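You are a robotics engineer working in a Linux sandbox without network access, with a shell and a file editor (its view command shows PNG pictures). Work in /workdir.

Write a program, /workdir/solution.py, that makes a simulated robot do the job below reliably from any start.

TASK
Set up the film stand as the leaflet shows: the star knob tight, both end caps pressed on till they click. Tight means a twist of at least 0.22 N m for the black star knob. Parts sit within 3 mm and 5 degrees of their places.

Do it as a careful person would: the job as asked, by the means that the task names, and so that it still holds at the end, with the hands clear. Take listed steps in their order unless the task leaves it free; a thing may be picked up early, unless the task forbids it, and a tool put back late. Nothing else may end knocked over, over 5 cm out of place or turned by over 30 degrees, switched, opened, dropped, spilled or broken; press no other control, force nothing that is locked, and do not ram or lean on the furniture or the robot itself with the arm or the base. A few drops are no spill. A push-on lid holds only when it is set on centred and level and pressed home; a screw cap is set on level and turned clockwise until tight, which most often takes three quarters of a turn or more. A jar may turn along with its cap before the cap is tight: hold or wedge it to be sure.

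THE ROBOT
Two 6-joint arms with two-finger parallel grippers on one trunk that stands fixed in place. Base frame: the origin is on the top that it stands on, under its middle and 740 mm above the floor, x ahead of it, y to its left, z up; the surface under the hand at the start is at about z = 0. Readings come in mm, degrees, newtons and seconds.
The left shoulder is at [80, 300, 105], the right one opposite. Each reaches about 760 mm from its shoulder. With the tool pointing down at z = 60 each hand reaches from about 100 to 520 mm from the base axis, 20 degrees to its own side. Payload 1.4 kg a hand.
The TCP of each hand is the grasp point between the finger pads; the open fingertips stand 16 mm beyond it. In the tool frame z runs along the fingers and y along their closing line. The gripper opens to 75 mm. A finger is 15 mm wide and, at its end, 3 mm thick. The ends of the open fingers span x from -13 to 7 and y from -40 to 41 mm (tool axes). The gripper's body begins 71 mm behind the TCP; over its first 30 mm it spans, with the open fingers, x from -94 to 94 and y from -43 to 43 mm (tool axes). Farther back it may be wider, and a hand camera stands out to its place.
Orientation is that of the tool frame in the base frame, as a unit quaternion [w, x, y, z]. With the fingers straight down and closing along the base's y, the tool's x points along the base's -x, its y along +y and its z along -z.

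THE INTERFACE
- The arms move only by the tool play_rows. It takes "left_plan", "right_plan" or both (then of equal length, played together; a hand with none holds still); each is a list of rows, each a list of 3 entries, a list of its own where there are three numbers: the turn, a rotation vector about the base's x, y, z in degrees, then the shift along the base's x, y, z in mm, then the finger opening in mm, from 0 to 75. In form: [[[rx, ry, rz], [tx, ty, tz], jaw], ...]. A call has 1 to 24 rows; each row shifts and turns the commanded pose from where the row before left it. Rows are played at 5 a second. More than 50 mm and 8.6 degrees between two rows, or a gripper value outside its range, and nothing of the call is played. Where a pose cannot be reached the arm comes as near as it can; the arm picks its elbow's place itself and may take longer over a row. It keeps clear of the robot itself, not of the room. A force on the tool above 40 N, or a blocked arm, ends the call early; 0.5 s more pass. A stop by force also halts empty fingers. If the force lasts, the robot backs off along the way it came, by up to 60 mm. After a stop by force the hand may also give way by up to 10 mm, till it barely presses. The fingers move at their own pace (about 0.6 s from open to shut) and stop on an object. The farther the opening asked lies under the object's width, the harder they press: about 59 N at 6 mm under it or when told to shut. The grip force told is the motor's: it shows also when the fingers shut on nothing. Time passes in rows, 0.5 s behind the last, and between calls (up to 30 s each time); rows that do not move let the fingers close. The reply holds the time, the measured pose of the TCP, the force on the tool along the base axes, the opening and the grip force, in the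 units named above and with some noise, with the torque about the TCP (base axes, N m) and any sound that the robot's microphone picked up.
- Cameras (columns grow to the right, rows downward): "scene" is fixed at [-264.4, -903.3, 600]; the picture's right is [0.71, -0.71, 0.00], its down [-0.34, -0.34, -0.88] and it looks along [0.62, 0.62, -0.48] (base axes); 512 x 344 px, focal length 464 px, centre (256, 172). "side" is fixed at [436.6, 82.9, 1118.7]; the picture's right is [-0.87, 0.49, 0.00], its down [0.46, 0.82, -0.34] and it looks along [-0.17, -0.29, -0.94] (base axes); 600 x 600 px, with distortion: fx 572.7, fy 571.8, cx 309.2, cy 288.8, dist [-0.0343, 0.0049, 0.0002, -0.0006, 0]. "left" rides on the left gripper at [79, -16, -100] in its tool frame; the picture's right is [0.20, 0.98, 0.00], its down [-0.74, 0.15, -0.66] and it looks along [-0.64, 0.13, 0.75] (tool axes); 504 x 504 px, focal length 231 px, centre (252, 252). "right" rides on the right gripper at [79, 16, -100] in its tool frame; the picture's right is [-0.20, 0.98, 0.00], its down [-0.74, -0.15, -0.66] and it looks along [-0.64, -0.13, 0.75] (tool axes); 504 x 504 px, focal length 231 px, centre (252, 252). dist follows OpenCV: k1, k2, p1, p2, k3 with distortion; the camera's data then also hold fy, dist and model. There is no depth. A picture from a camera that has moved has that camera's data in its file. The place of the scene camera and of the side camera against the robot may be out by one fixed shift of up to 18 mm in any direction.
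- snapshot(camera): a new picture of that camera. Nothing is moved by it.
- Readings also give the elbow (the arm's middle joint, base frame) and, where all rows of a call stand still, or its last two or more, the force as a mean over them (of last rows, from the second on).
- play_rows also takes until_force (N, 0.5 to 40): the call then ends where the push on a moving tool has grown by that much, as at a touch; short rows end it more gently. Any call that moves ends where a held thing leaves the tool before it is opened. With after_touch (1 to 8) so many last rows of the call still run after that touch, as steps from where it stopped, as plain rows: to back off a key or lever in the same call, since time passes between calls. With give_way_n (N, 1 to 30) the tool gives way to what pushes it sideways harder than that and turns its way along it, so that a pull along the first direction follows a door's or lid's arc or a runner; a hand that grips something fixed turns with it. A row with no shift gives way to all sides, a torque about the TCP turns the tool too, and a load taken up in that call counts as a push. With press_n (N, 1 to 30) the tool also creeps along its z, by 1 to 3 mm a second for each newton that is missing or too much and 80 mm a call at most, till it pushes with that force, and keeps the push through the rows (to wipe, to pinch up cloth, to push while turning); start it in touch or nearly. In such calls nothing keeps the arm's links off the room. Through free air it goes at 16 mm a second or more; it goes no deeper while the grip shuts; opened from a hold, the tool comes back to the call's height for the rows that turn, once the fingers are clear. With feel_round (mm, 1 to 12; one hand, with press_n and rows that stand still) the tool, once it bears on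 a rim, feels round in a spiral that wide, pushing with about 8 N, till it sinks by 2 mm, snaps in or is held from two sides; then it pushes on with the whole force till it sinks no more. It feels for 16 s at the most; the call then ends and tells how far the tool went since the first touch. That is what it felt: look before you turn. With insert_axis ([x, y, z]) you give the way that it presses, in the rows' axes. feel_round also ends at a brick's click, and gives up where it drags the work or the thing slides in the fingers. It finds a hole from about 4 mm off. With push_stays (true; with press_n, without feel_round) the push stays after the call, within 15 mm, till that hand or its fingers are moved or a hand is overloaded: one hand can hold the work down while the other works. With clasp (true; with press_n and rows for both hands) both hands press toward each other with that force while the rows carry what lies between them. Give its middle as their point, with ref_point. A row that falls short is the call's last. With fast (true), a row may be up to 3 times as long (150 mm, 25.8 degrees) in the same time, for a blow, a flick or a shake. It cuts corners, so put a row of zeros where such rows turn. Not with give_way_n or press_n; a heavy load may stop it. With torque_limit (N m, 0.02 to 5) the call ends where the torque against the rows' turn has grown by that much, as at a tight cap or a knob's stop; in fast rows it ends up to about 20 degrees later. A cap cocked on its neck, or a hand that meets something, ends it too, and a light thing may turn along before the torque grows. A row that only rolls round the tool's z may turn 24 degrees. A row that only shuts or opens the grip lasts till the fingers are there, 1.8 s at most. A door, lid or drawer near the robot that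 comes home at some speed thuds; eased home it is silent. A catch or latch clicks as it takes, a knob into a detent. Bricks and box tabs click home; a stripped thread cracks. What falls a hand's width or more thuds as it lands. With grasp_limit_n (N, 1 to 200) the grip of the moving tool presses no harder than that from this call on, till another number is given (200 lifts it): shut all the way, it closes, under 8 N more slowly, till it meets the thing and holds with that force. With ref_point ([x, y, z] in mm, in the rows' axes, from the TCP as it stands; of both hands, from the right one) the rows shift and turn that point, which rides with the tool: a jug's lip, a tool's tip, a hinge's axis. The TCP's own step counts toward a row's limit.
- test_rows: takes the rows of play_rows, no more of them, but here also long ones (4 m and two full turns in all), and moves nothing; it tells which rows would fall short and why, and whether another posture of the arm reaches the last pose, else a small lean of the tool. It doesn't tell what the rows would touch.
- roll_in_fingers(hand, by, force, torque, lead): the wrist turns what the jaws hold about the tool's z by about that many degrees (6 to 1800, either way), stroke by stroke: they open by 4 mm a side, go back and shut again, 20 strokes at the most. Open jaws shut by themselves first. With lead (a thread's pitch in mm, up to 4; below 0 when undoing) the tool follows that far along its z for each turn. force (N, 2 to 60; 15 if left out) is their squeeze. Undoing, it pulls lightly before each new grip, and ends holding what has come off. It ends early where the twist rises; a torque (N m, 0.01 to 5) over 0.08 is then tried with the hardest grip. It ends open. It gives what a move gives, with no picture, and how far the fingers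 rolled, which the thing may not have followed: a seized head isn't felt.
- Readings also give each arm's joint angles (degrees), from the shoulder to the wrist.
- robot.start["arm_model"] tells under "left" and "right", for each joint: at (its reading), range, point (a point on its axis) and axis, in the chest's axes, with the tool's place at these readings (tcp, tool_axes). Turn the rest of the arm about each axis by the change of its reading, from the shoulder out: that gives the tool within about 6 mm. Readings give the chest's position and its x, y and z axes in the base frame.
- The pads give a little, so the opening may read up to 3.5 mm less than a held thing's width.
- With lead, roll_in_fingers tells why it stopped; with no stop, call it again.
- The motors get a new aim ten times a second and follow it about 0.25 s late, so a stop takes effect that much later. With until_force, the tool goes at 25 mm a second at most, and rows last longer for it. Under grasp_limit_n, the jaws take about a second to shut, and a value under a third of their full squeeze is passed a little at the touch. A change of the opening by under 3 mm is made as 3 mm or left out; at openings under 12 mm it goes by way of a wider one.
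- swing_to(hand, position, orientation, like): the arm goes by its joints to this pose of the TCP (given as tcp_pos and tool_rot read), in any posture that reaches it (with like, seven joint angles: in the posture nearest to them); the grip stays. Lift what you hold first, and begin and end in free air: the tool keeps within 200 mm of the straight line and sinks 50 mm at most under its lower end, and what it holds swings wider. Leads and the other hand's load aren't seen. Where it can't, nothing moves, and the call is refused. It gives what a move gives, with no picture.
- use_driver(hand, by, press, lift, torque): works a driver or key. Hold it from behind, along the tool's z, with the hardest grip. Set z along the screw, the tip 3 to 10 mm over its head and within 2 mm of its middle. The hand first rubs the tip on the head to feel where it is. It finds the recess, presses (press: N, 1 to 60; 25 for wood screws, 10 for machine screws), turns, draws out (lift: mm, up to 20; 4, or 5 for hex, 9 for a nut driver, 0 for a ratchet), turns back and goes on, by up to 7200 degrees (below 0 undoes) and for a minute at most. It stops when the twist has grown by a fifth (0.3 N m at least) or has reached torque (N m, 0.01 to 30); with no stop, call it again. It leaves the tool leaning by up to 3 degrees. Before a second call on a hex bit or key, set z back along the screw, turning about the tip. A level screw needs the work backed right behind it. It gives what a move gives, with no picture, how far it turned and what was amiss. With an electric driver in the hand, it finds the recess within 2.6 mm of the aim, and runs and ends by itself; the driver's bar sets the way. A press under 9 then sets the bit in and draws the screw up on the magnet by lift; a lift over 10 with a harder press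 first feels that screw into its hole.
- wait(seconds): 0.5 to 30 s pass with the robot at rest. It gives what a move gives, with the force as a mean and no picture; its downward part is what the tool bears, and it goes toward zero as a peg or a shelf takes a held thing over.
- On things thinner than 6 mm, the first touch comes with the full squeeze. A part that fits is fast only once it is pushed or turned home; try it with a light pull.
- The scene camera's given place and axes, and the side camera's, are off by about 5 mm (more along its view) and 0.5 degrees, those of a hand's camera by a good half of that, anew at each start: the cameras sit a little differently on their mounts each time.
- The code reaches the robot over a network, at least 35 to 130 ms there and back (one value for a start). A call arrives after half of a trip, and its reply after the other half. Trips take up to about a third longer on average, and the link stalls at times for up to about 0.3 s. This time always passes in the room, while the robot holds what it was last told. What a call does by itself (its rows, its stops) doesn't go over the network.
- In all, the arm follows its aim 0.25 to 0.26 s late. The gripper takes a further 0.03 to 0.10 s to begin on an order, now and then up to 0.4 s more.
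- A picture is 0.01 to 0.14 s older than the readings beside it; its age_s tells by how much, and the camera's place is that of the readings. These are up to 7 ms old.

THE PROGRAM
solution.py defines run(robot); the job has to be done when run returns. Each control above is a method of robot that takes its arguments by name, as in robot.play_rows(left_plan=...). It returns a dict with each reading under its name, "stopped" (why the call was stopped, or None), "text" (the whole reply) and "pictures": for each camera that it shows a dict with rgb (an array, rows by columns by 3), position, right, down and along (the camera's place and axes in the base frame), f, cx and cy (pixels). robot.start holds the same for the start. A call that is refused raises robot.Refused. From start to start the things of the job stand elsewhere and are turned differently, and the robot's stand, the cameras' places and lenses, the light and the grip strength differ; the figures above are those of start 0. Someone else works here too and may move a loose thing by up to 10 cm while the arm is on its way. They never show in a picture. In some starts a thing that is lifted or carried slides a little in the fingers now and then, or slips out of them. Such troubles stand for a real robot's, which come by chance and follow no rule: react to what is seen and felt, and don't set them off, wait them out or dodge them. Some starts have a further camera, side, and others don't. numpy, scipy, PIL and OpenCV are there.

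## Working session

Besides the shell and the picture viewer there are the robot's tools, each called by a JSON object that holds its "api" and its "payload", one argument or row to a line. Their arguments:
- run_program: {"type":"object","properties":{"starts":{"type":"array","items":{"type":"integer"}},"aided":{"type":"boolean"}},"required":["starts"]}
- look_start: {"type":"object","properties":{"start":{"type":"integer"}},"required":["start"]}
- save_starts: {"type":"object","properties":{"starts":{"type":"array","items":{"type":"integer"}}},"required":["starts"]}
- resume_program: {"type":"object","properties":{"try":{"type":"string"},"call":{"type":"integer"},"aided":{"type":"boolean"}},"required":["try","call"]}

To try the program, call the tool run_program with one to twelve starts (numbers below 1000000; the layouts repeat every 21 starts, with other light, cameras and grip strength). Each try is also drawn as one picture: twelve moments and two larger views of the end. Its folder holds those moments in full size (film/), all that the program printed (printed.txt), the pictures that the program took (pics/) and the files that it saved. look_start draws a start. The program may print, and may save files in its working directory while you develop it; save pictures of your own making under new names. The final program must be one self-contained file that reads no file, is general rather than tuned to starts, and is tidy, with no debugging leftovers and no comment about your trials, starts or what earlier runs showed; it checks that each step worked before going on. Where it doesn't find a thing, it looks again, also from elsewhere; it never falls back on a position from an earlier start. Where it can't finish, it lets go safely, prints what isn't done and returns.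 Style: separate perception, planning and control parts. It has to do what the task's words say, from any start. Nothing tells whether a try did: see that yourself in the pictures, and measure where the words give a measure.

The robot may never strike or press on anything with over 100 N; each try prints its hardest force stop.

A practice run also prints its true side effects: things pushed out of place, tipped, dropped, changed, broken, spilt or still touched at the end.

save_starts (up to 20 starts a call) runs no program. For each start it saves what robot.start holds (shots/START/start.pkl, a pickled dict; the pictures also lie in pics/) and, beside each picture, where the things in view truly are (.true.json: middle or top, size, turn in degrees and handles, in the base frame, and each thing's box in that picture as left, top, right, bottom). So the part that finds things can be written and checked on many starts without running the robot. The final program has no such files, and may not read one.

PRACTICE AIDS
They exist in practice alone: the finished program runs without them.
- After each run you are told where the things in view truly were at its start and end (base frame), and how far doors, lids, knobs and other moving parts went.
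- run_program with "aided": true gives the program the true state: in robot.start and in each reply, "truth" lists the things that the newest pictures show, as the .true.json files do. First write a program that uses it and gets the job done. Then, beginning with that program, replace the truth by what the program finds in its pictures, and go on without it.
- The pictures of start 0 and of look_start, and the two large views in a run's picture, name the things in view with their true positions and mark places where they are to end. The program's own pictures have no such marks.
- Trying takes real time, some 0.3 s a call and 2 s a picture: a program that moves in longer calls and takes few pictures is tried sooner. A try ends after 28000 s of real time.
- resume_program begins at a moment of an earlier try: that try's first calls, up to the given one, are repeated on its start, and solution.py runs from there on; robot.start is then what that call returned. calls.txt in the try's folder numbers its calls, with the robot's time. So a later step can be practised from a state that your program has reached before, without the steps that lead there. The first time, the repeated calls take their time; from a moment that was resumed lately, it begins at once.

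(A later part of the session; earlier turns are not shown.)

```bash
cd /workdir && ls && wc -l src/*
```

```text
__pycache__
all.sh
all2.sh
build.py
cal1.pkl
cal1.py
cal2.py
cal3.py
crop.py
dev.py
e1.py
e10.py
e11.py
e12.py
e13.py
e14.py
e2.py
e3.py
e4.py
e5.py
e6.py
e9.py
ed.py
fing.py
hooks.py
kin.py
lg.sh
lg2.sh
lg3.sh
mk.sh
mont.py
o1
o2
off.py
ov.py
pics
platepos.py
pv.py
rect.py
runs
shots
sol.py
solution.py
src
src_v1
src_v2
src_v3
start0
t1.py
t10.py
t11.py
t12.py
t13.py
t14.py
t15.py
t16.py
t17.py
t18.py
t19.py
t2.py
t20.py
t21.py
t22.py
t23.py
t24.py
t25.py
t26.py
t27.py
t28.py
t29.py
t3.py
t30.py
t31.py
t32.py
t33.py
t4.py
t40.py
t41.py
t42.py
t43.py
t44.py
t45.py
t46.py
t5.py
t50.py
t51.py
t52.py
t53.py
t54.py
t55.py
t56.py
t57.py
t6.py
t7.py
t8.out
t8.py
t9.py
truth.py
view
x1.py
x2.py
xlib.py
   172 src/s1_geometry.py
   323 src/s2_models.py
   255 src/s3_vision.py
   422 src/s4_scene.py
   504 src/s5_planning.py
   136 src/s6_control.py
   486 src/s7_task.py
  2298 total
```

```bash
cd /workdir && cat src/s7_task.py
```

```text
# ======================================================================================
# The task
# ======================================================================================

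@contextmanager
def reported_setback():
    """A setback ends the block, but not the job."""
    try:
        yield
    except Setback as setback:
        print(f"Setback: {setback}.")


class Job:
    HOVER, MOST_SLIDE, ATTEMPTS = 11, 9, 10
    STROKE, THREAD_LEAD, THREAD_START, TIGHT = 120, 1.5, 8, 0.45

    def __init__(self, robot):
        self.robot, self.scene = robot, Scene()
        self.calibration, self.planner = self.scene.calibration, Planner(self.scene)
        self.arms = {hand: Arm(robot, hand, self.calibration) for hand in HANDS}

    # ---------------------------------------------------------------- moving

    def route(self, arm, posture):
        """A free way for an arm to a posture, by way of its rest if need be."""
        for stops in ([arm.joints, posture], [arm.joints, self.planner.rests[arm.hand], posture]):
            legs = [self.planner.route(arm.hand, a, b, arm.jaw, arm.load) for a, b in zip(stops, stops[1:])]
            if all(legs):
                return sum(legs, [])
        raise Setback(f"the {arm.hand} arm has no free way")

    def travel(self, arm, posture):
        arm.follow(self.route(arm, posture))

    def go(self, arm, posture):
        """Takes an arm through free air to a posture, once the other one is at rest."""
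        for other in self.arms.values():
            if other is not arm and np.abs(other.joints - self.planner.rests[other.hand]).max() > 4:
                self.rest(other)
        self.travel(arm, posture)

    def rest(self, arm):
        self.travel(arm, self.planner.rests[arm.hand])

    def go_above(self, arm, option):
        self.go(arm, self.planner.above(arm.hand, option))

    # ---------------------------------------------------------------- looking round

    def draw_in(self, arm, picture):
        """Takes a hand from its start up to its perch, clear of the stand's posts and the leaflet."""
        red, green, blue = cv2.split(balanced(picture.raw[:200], picture.cast))
        if ((blue > 1.55 * red) & (blue > 1.15 * green)).mean() > 0.1:
            arm.glide(raised(arm.tool, np.clip(153 - arm.tool[2, 3], 0, 35)))
        else:
            arm.glide(shift(-50, 28 * HANDS[arm.hand], 0) @ arm.tool)
        arm.follow([perch(arm.joints[0], arm.joints[5])])
        arm.jaw = 10.0
        arm.follow([perch(0, HANDS[arm.hand] * 90)])

    def sweep(self, arm, stops):
        """Pictures from the perch; each stop is a yaw and a roll of the hand toward the other arm."""
        pictures, inward = [], -HANDS[arm.hand]
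        for yaw, roll in stops:
            posture = perch(inward * yaw, inward * roll)
            if self.scene.wall is None or self.planner.gaps(arm.hand, posture[None], arm.jaw) > 20:
                with reported_setback():
                    arm.follow([posture] if self.scene.wall is None else self.route(arm, posture))
                    pictures.append(arm.picture())
        return pictures

    def survey(self):
        """Looks over the table between the arms first, and outward once it is known where the wall is."""
        scene, pictures = self.scene, []
        first = {hand: arm.picture(self.robot.start) for hand, arm in self.arms.items()}
        for hand, arm in self.arms.items():
            self.draw_in(arm, first[hand])
        for hand, arm in self.arms.items():
            own = self.sweep(arm, ((0, -90), (25, -90), (50, -90), (75, -90), (60, 90), (35, 90), (10, 90)))
            scene.tones[hand] = table_tone(own)
            scene.calibrate_on_fingers(first[hand])
            pictures += own
        if not scene.find_stand(pictures):
            for arm in self.arms.values():
                pictures += self.sweep(arm, ((45, 0), (20, 45), (20, -45), (0, -110), (0, 110), (0, 0)))
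            if not scene.find_stand(pictures):
                raise Stuck("the stand was not found")
        scene.find_leaflet(pictures)
        scene.map_table(pictures)
        self.planner.choose_rests()
        for arm in self.arms.values():
            pictures += self.sweep(arm, ((-15, 90), (-40, 90), (-65, 90), (-25, -90)))
            self.rest(arm)
        scene.map_table(pictures)
        scene.find_parts(pictures, fallen=False)
        with reported_setback():
            self.search(pictures)

    def look(self, postures_of, order, earlier):
        """Takes a picture from the first new posture that an arm can get to, in the order given. May give None."""
        used = [(it.hand, it.joints) for it in (*self.arms.values(), *earlier)]
        blanks = [arm.blank_picture(joints) for hand, arm in self.arms.items() for joints in postures_of(hand)
                  if all(np.abs(joints - other).max() > 4 for whose, other in used if whose == hand)]
        for blank in order(blanks):
            arm = self.arms[blank.hand]
            if self.planner.route(arm.hand, arm.joints, blank.joints, arm.jaw):
                self.go(arm, blank.joints)
                return arm.picture()
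        return None

    def look_at(self, points, weights, without=(), earlier=()):
        """Takes the picture that shows most of the weighted points."""
        order = partial(self.planner.best_views, points=points, weights=weights, without=without)
        picture = self.look(self.planner.lookouts, order, earlier)
        if not picture:
            raise Setback("there is no place to look from")
        return picture

    def inspect(self, thing):
        """Looks at a thing from close by and from two sides, and finds it anew: this tells how it lies."""
        pictures = []
        for _ in range(2):
            order = partial(self.planner.best_close_ups, thing=thing, earlier=pictures)
            pictures += filter(None, [self.look(partial(self.planner.close_ups, thing=thing), order, pictures)])
        if pictures or thing.quality < 0.68:
            self.scene.reconsider(thing, pictures)

    def search(self, pictures=(), most=12):
        """Looks for missing parts: first where they were lost, then where the table was seen least."""
        scene, pictures = self.scene, list(pictures)
        points = scene.cells[::6, ::6].reshape(-1, 3) + 15 * UP
        points = points[scene.near_table(points)]
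        reach = np.min([norm(points - arm_base(hand)) for hand in HANDS], 0)
        weights = np.clip((720 - reach) / 100, 0, 1)
        weights *= 0.03 + sum(np.exp(-(norm((points - trace)[:, :2]) / 150) ** 2) for trace in scene.traces)
        for fresh in [pictures[:]] * bool(pictures) + [None] * most:
            if set(scene.missing()) <= {HOLDER}:
                break
            if not fresh:
                fresh = [self.look_at(points, weights, earlier=pictures)]
                scene.review(fresh[0])
                pictures += fresh
            for picture in fresh:
                weights *= 1 - 0.9 * scene.sight(picture, points)
            for thing in scene.find_parts(fresh, pictures):
                self.inspect(thing)
        scene.traces.clear()

    def find(self, kind):
        """The parts of a kind that are still to be fitted."""
        def known():
            return [thing for thing in self.scene.loose() if thing.kind is kind]

        if self.scene.traces or not known():
            self.search(most=16)
        if not known():
            raise Stuck(f"the {kind.name} was not found")
        return known()

    # ---------------------------------------------------------------- taking and leaving

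    def take(self, way):
        """Looks at a thing from above and again from close by, grips it and lifts it."""
        arm, thing, kind, pick = self.arms[way.hand], way.thing, way.thing.kind, way.pick
        thing.pose = turned(pick.pose, thing.middle, -way.grip.skew) @ inverse(way.grip.pose)
        hold = inverse(thing.pose) @ pick.pose
        self.planner.failed_picks.append(pick.pose)
        arm.jaw = kind.opening
        self.go_above(arm, pick)
        self.calibration.track(thing, thing.play(6, 1, 4))
        self.scene.review(self.watch(arm, thing), but=thing)
        tool = thing.pose @ hold
        if self.scene.traces or np.isinf(self.planner.tighter.tighter.rate(
                arm.hand, tool[None], np.outer((0, 0.5, 1), pick.away), kind.opening, [thing])).any():
            raise Setback(f"the {kind.name} can't be taken as planned")
        arm.glide(shift(0.36 * pick.away) @ tool)
        self.watch(arm, thing)
        arm.glide(thing.pose @ hold, stride=5, until_force=12)
        if norm(difference(arm.tool, thing.pose @ hold)[:3]) < 5:
            arm.grip(0.0)
        width = np.ptp(apply(inverse(way.grip.pose), kind.shape.corners)[:, 1])
        if not 0.55 * width < arm.width < width + 8:
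            arm.grip(kind.opening)
            arm.leave(pick.away)
            self.scene.lose(thing, thing.place)
            raise Setback(f"the fingers did not get the {kind.name}")
        pose = inverse(arm.tool) @ turned(thing.pose, thing.middle, way.grip.skew)
        arm.load = Load(thing, shift(0, -apply(pose, UP * hold[2, 3])[1], 0) @ pose, arm.width)
        arm.clicked = False
        self.scene.things.remove(thing)
        self.planner.failed_picks.clear()
        arm.leave(pick.away)
        self.mind_load(arm)

    def watch(self, arm, thing):
        """Takes a picture and corrects a thing's pose by it. Gives the picture."""
        picture = arm.picture()
        if not self.scene.observe(picture, thing):
            self.scene.lose(thing, thing.place)
            raise Setback(f"the {thing.kind.name} is not where it was")
        return picture

    def find_load(self, arm, picture):
        """Updates how the held thing sits in the fingers. Gives how far it has slid or turned; None if unseen."""
        fit, before = self.scene.see_load(picture, arm.load.thing.kind, arm.load.pose), arm.load.pose
        if not fit:
            return None
        arm.load.pose = inverse(self.calibration.tool(arm.hand, picture.joints)) @ fit.pose
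        return max(norm(arm.load.pose[:3, 3] - before[:3, 3]), angle_between(arm.load.pose[:3, 2], before[:3, 2]))

    def mind_load(self, arm):
        """Makes sure that the held thing has not slid in the fingers."""
        before = arm.load.pose
        if (self.find_load(arm, arm.picture()) or 0) > self.MOST_SLIDE:
            raise Setback(f"the {arm.load.thing.kind.name} has slid in the fingers")
        arm.load.pose = before

    def carry(self, arm, option):
        """Brings the held thing above its place, with a look at it before the last stretch."""
        *route, goal = self.route(arm, self.planner.above(arm.hand, option))
        last = ([arm.joints] + route)[-1]
        length = norm(np.diff(forward(arm.hand, [last, goal])[:, :3, 3], axis=0))[0]
        route += [goal + (last - goal) * 80 / length] if length > 110 else []
        if route:
            arm.follow(route)
            self.mind_load(arm)
        arm.follow([goal])

    def tool_for(self, arm, goal):
        """The tool's pose that brings the held thing to a goal, turned no more than it has to be."""
        spin = heading((inverse(goal) @ arm.tool @ arm.load.pose)[:, 0])
        if arm.load.thing.kind is TIE_BAR:
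            spin -= wrap(spin, 180)
        return goal @ turn(2, spin) @ inverse(arm.load.pose)

    def let_go(self, arm, pose, lift):
        thing, arm.load = arm.load.thing, None
        arm.grip(thing.kind.opening)
        thing.pose = pose
        self.scene.things.append(thing)
        arm.leave(UP * lift)

    def set_down(self, arm, option):
        """Puts the held thing on the table."""
        thing = arm.load.thing
        self.go_above(arm, option)
        self.find_load(arm, arm.picture())
        thing.pose = arm.tool @ arm.load.pose
        goal = raised(option.pose, max(arm.tool[2, 3] - thing.bottom - option.pose[2, 3] - 1, -3))
        arm.glide(raised(goal, 10), rest=0)
        arm.glide(goal, stride=4, until_force=8)
        self.let_go(arm, arm.tool @ arm.load.pose, self.planner.PICK_LIFT)
        tips_over = thing.angle > 8
        self.scene.settle(thing)
        thing.stay = True
        if tips_over:
            self.inspect(thing)

    def drag(self, thing):
        """Pulls a thing that can't be gripped toward the open, if there is a way; then it has to be found anew."""
        way, planned = self.planner.drag(thing), thing.middle
        if way:
            arm = self.arms[way.hand]
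            self.go_above(arm, way.touch)
            self.calibration.track(thing, thing.play(6, 1, 4))
            self.watch(arm, thing)
            arm.grip(0.0)
            touch = shift(thing.middle - planned) @ way.touch.pose
            arm.glide(raised(touch, 10), rest=0)
            arm.glide(raised(touch, -3), stride=2, until_force=6)
            arm.glide(shift(way.move) @ arm.tool, stride=4, press_n=5, insert_axis=[0, 0, -1])
            arm.leave(way.touch.away)
        else:
            self.scene.phantoms.append(thing)
        self.scene.lose(thing, thing.place)

    # ---------------------------------------------------------------- fitting

    def aim(self, arm, step):
        """Looks at the held thing and the stand together. Gives the tool's pose that seats the thing."""
        picture = arm.picture()
        slide = self.find_load(arm, picture)
        if slide is None or slide > self.MOST_SLIDE:
            raise Setback(f"the {step.kind.name} does not sit well in the fingers")
        stand = self.scene.observe(picture, self.scene.stand, held=[(step.kind, arm.load.pose)])
        self.find_load(arm, picture)
        return self.tool_for(arm, (stand or self.scene.stand).pose @ step.pose)

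    def sunk(self, arm, step, seated):
        """How far the held thing's foot is below the top of its post."""
        return step.depth + seated[2, 3] - arm.tool[2, 3]

    def find_post(self, arm, step):
        """Lowers the held thing onto its post. Gives the tool's pose that seats it.

        A touch on the post's top tells how far off the camera judged the thing's distance to be.
        If making up for that does not help, the hand feels round for the hole.
        """
        arm.glide(raised(self.aim(arm, step), step.depth + 7))
        seated = self.aim(arm, step)
        for attempt in range(3):
            for height in (4.5, 2.5):
                arm.glide(raised(seated, step.depth + height), rest=0)
            arm.glide(raised(seated, step.depth - 8), stride=2, until_force=8)
            if attempt == 2 and self.sunk(arm, step, seated) < 4.5:
                arm.press(5, feel_round=5)
                seated = shift(*(arm.tool - seated)[:2, 3], 0) @ seated
            sunk = self.sunk(arm, step, seated)
            if self.start_thread(arm) if step.kind is KNOB else sunk > 4.5:
                return seated
            ray = apply(arm.tool, arm.load.pose[:3, 3] - CAMERA_MOUNT[arm.hand][:3, 3]) - arm.tool[:3, 3]
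            if attempt == 0:
                seated = shift(ray / ray[2] * -np.clip(sunk, -2.5, 2.5)) @ seated
            arm.glide(raised(seated, step.depth + 7), stride=5)
            if attempt == 1:
                seated = self.aim(arm, step)
        raise Setback(f"the {step.kind.name} does not go on its post")

    def start_thread(self, arm):
        """Turns the knob under a light push, then tries it with a light pull. Tells whether it holds."""
        start, axis = arm.tool, (arm.tool @ arm.load.pose)[:3, 3]
        arc = turned(start, axis, np.linspace(0, self.STROKE, 17))
        arm.trace(arc[1:], press_n=5, insert_axis=[0, 0, -1], torque_limit=0.4)
        low = arm.tool
        arm.glide(raised(low, 9), stride=3, until_force=8)
        if arm.tool[2, 3] - low[2, 3] < 4:
            return True
        arm.trace([raised(pose, 6) for pose in arc[::-1]])
        return False

    def tighten(self, arm, step, seated):
        """Screws the knob down stroke by stroke, until the twist has grown well beyond that of free turning."""
        axis, free_twists = (self.scene.stand.pose @ step.pose)[:3, 3], [0.0]
        load, arm.load = arm.load, None
        for stroke in range(30):
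            start = raised(seated, max(0.0, self.THREAD_START - stroke * self.THREAD_LEAD * self.STROKE / 360))
            arc = turned(start, axis, np.linspace(0, self.STROKE, 17))
            arm.grip(64)
            arm.trace(arc[::-1])
            arm.grip(0.0)
            if abs(arm.width - load.width) > 8:
                break
            if arm.trace(arc[1:], torque_limit=0.2):
                free_twists.append(arm.twist)
                continue
            angle = wrap(heading(start[:, 0]) - heading(arm.tool[:, 0]))
            arc = [arm.as_read(pose) for pose in turned(start, axis, np.arange(angle, self.STROKE + 4, 4))]
            for before, after in zip(arc, arc[1:]):
                arm.play([after], rest=3, start=before)
                if arm.twist > self.TIGHT + np.median(free_twists):
                    arm.load = load
                    return
        arm.grip(64)
        raise Stuck("the knob does not get tight")

    def press_home(self, arm, seated):
        """Presses a cap on, harder each time, until it clicks."""
        arm.glide(seated, stride=4, until_force=8)
        for force in (12, 17, 22):
            if not arm.clicked:
                arm.press(force)
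        if not arm.clicked:
            raise Setback("the cap does not click")

    def is_down(self, step, thing, picture=None):
        """Tells by sight, from elsewhere too if need be, whether a part has gone down to its seat.

        If it has not, it is noted as lying on top of its post, or as lost.
        """
        weights, fits = np.ones(len(thing.inside)), []
        for _ in range(3):
            picture = picture or self.look_at(thing.inside, weights, [thing])
            fits += self.scene.see_on_post(picture, thing, step.depth)
            if any(abs(fit.pose[2, 3] - thing.place[2]) < 3 for fit in fits):
                return True
            weights *= 1 - 0.9 * self.scene.sight(picture, thing.inside, [thing])
            picture = None
        high = [fit for fit in fits if fit.pose[2, 3] > step.post[2] - 30]
        if high:
            thing.pose = max(high, key=lambda fit: fit.support).pose
            self.scene.settle(thing)
        else:
            self.scene.lose(thing, thing.place)
        return False

    def fit(self, step):
        """Does one step of the leaflet, by way of the table if no single grip will do."""
        seat = Seat(self.scene.stand.pose @ step.pose, step.depth + self.HOVER, step.slide,
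                    twist=self.STROKE * (step.kind is KNOB), on_post=True)
        for _ in range(8):
            things = self.find(step.kind)
            way = (self.planner.precaution() or self.planner.next_transfer(things, seat)
                   or self.planner.tighter.next_transfer(things, seat))
            if not way:
                break
            arm = self.arms[way.hand]
            self.take(way)
            if way.seat is not seat:
                self.set_down(arm, way.place)
                continue
            self.carry(arm, way.place)
            seated = self.find_post(arm, step)
            if step.kind is KNOB:
                self.tighten(arm, step, way.place.pose)
            elif step.kind is CAP:
                self.press_home(arm, seated)
            else:
                drop = seat.rise - way.place.away[2]
                arm.glide(raised(seated, min(drop, step.depth - self.sunk(arm, step, seated))), stride=5, until_force=8)
            self.let_go(arm, self.scene.stand.pose @ step.pose, self.sunk(arm, step, seated) + self.HOVER)
            way.thing.fitted = self.is_down(step, way.thing, arm.picture())
            if not way.thing.fitted:
                raise Setback(f"the {step.kind.name} is not seen in its place")
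            return
        self.drag(things[0])
        raise Setback(f"there is no way to bring the {step.kind.name} to its place")

    # ---------------------------------------------------------------- setbacks and the end

    def recover(self):
        """Gets the hands empty and up from the table."""
        for arm in self.arms.values():
            if arm.load and arm.width < 5:
                self.scene.lose(arm.load.thing, arm.tool[:3, 3])
                arm.load = None
            if not arm.load and not arm.jaw:
                arm.grip(min(75.0, arm.width + 15))
            if arm.tool[2, 3] < 170:
                arm.leave(UP * 40, until_force=15)
            if arm.load:
                self.unload(arm)

    def unload(self, arm):
        """Puts the held thing on a free place, or else lowers it onto whatever is under it."""
        self.find_load(arm, arm.picture())
        option, thing = self.planner.set_aside(arm.hand, arm.joints, arm.load), arm.load.thing
        if option:
            self.set_down(arm, option)
        else:
            arm.leave(UP * (20 - arm.tool[2, 3]), stride=5, until_force=8)
            self.let_go(arm, arm.tool @ arm.load.pose, self.planner.PICK_LIFT)
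            self.scene.lose(thing, thing.place)

    def fell_into_place(self, step):
        """Looks on the post for a part that was lost over it. The knob and the caps need more than to fall there."""
        thing = Thing(step.kind, self.scene.stand.pose @ step.pose)
        nearest = min((norm((trace - thing.place)[:2]) for trace in self.scene.traces), default=0)
        if step.kind in self.scene.missing() and nearest < 50:
            self.scene.things.append(thing)
            thing.fitted = self.is_down(step, thing) and step.kind not in (KNOB, CAP)
        return thing.fitted

    def insist(self, step):
        for attempt in range(self.ATTEMPTS):
            with reported_setback():
                if attempt:
                    self.recover()
                if not (attempt and self.fell_into_place(step)):
                    self.fit(step)
                return
        raise Stuck(f"the {step.kind.name} could not be fitted")

    def withdraw(self):
        """Leaves nothing in the hands and takes them clear."""
        for _ in range(4):
            with reported_setback():
                self.recover()
                for arm in self.arms.values():
                    self.rest(arm)
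                return


def run(robot):
    job, steps = Job(robot), list(STEPS)
    try:
        job.survey()
        while steps:
            job.insist(steps[0])
            steps.pop(0)
    except (Stuck, Setback) as trouble:
        print(f"Can't finish: {trouble}. Not fitted: {', '.join(step.kind.name for step in steps)}.")
    if job.scene.wall is not None:
        job.withdraw()
```

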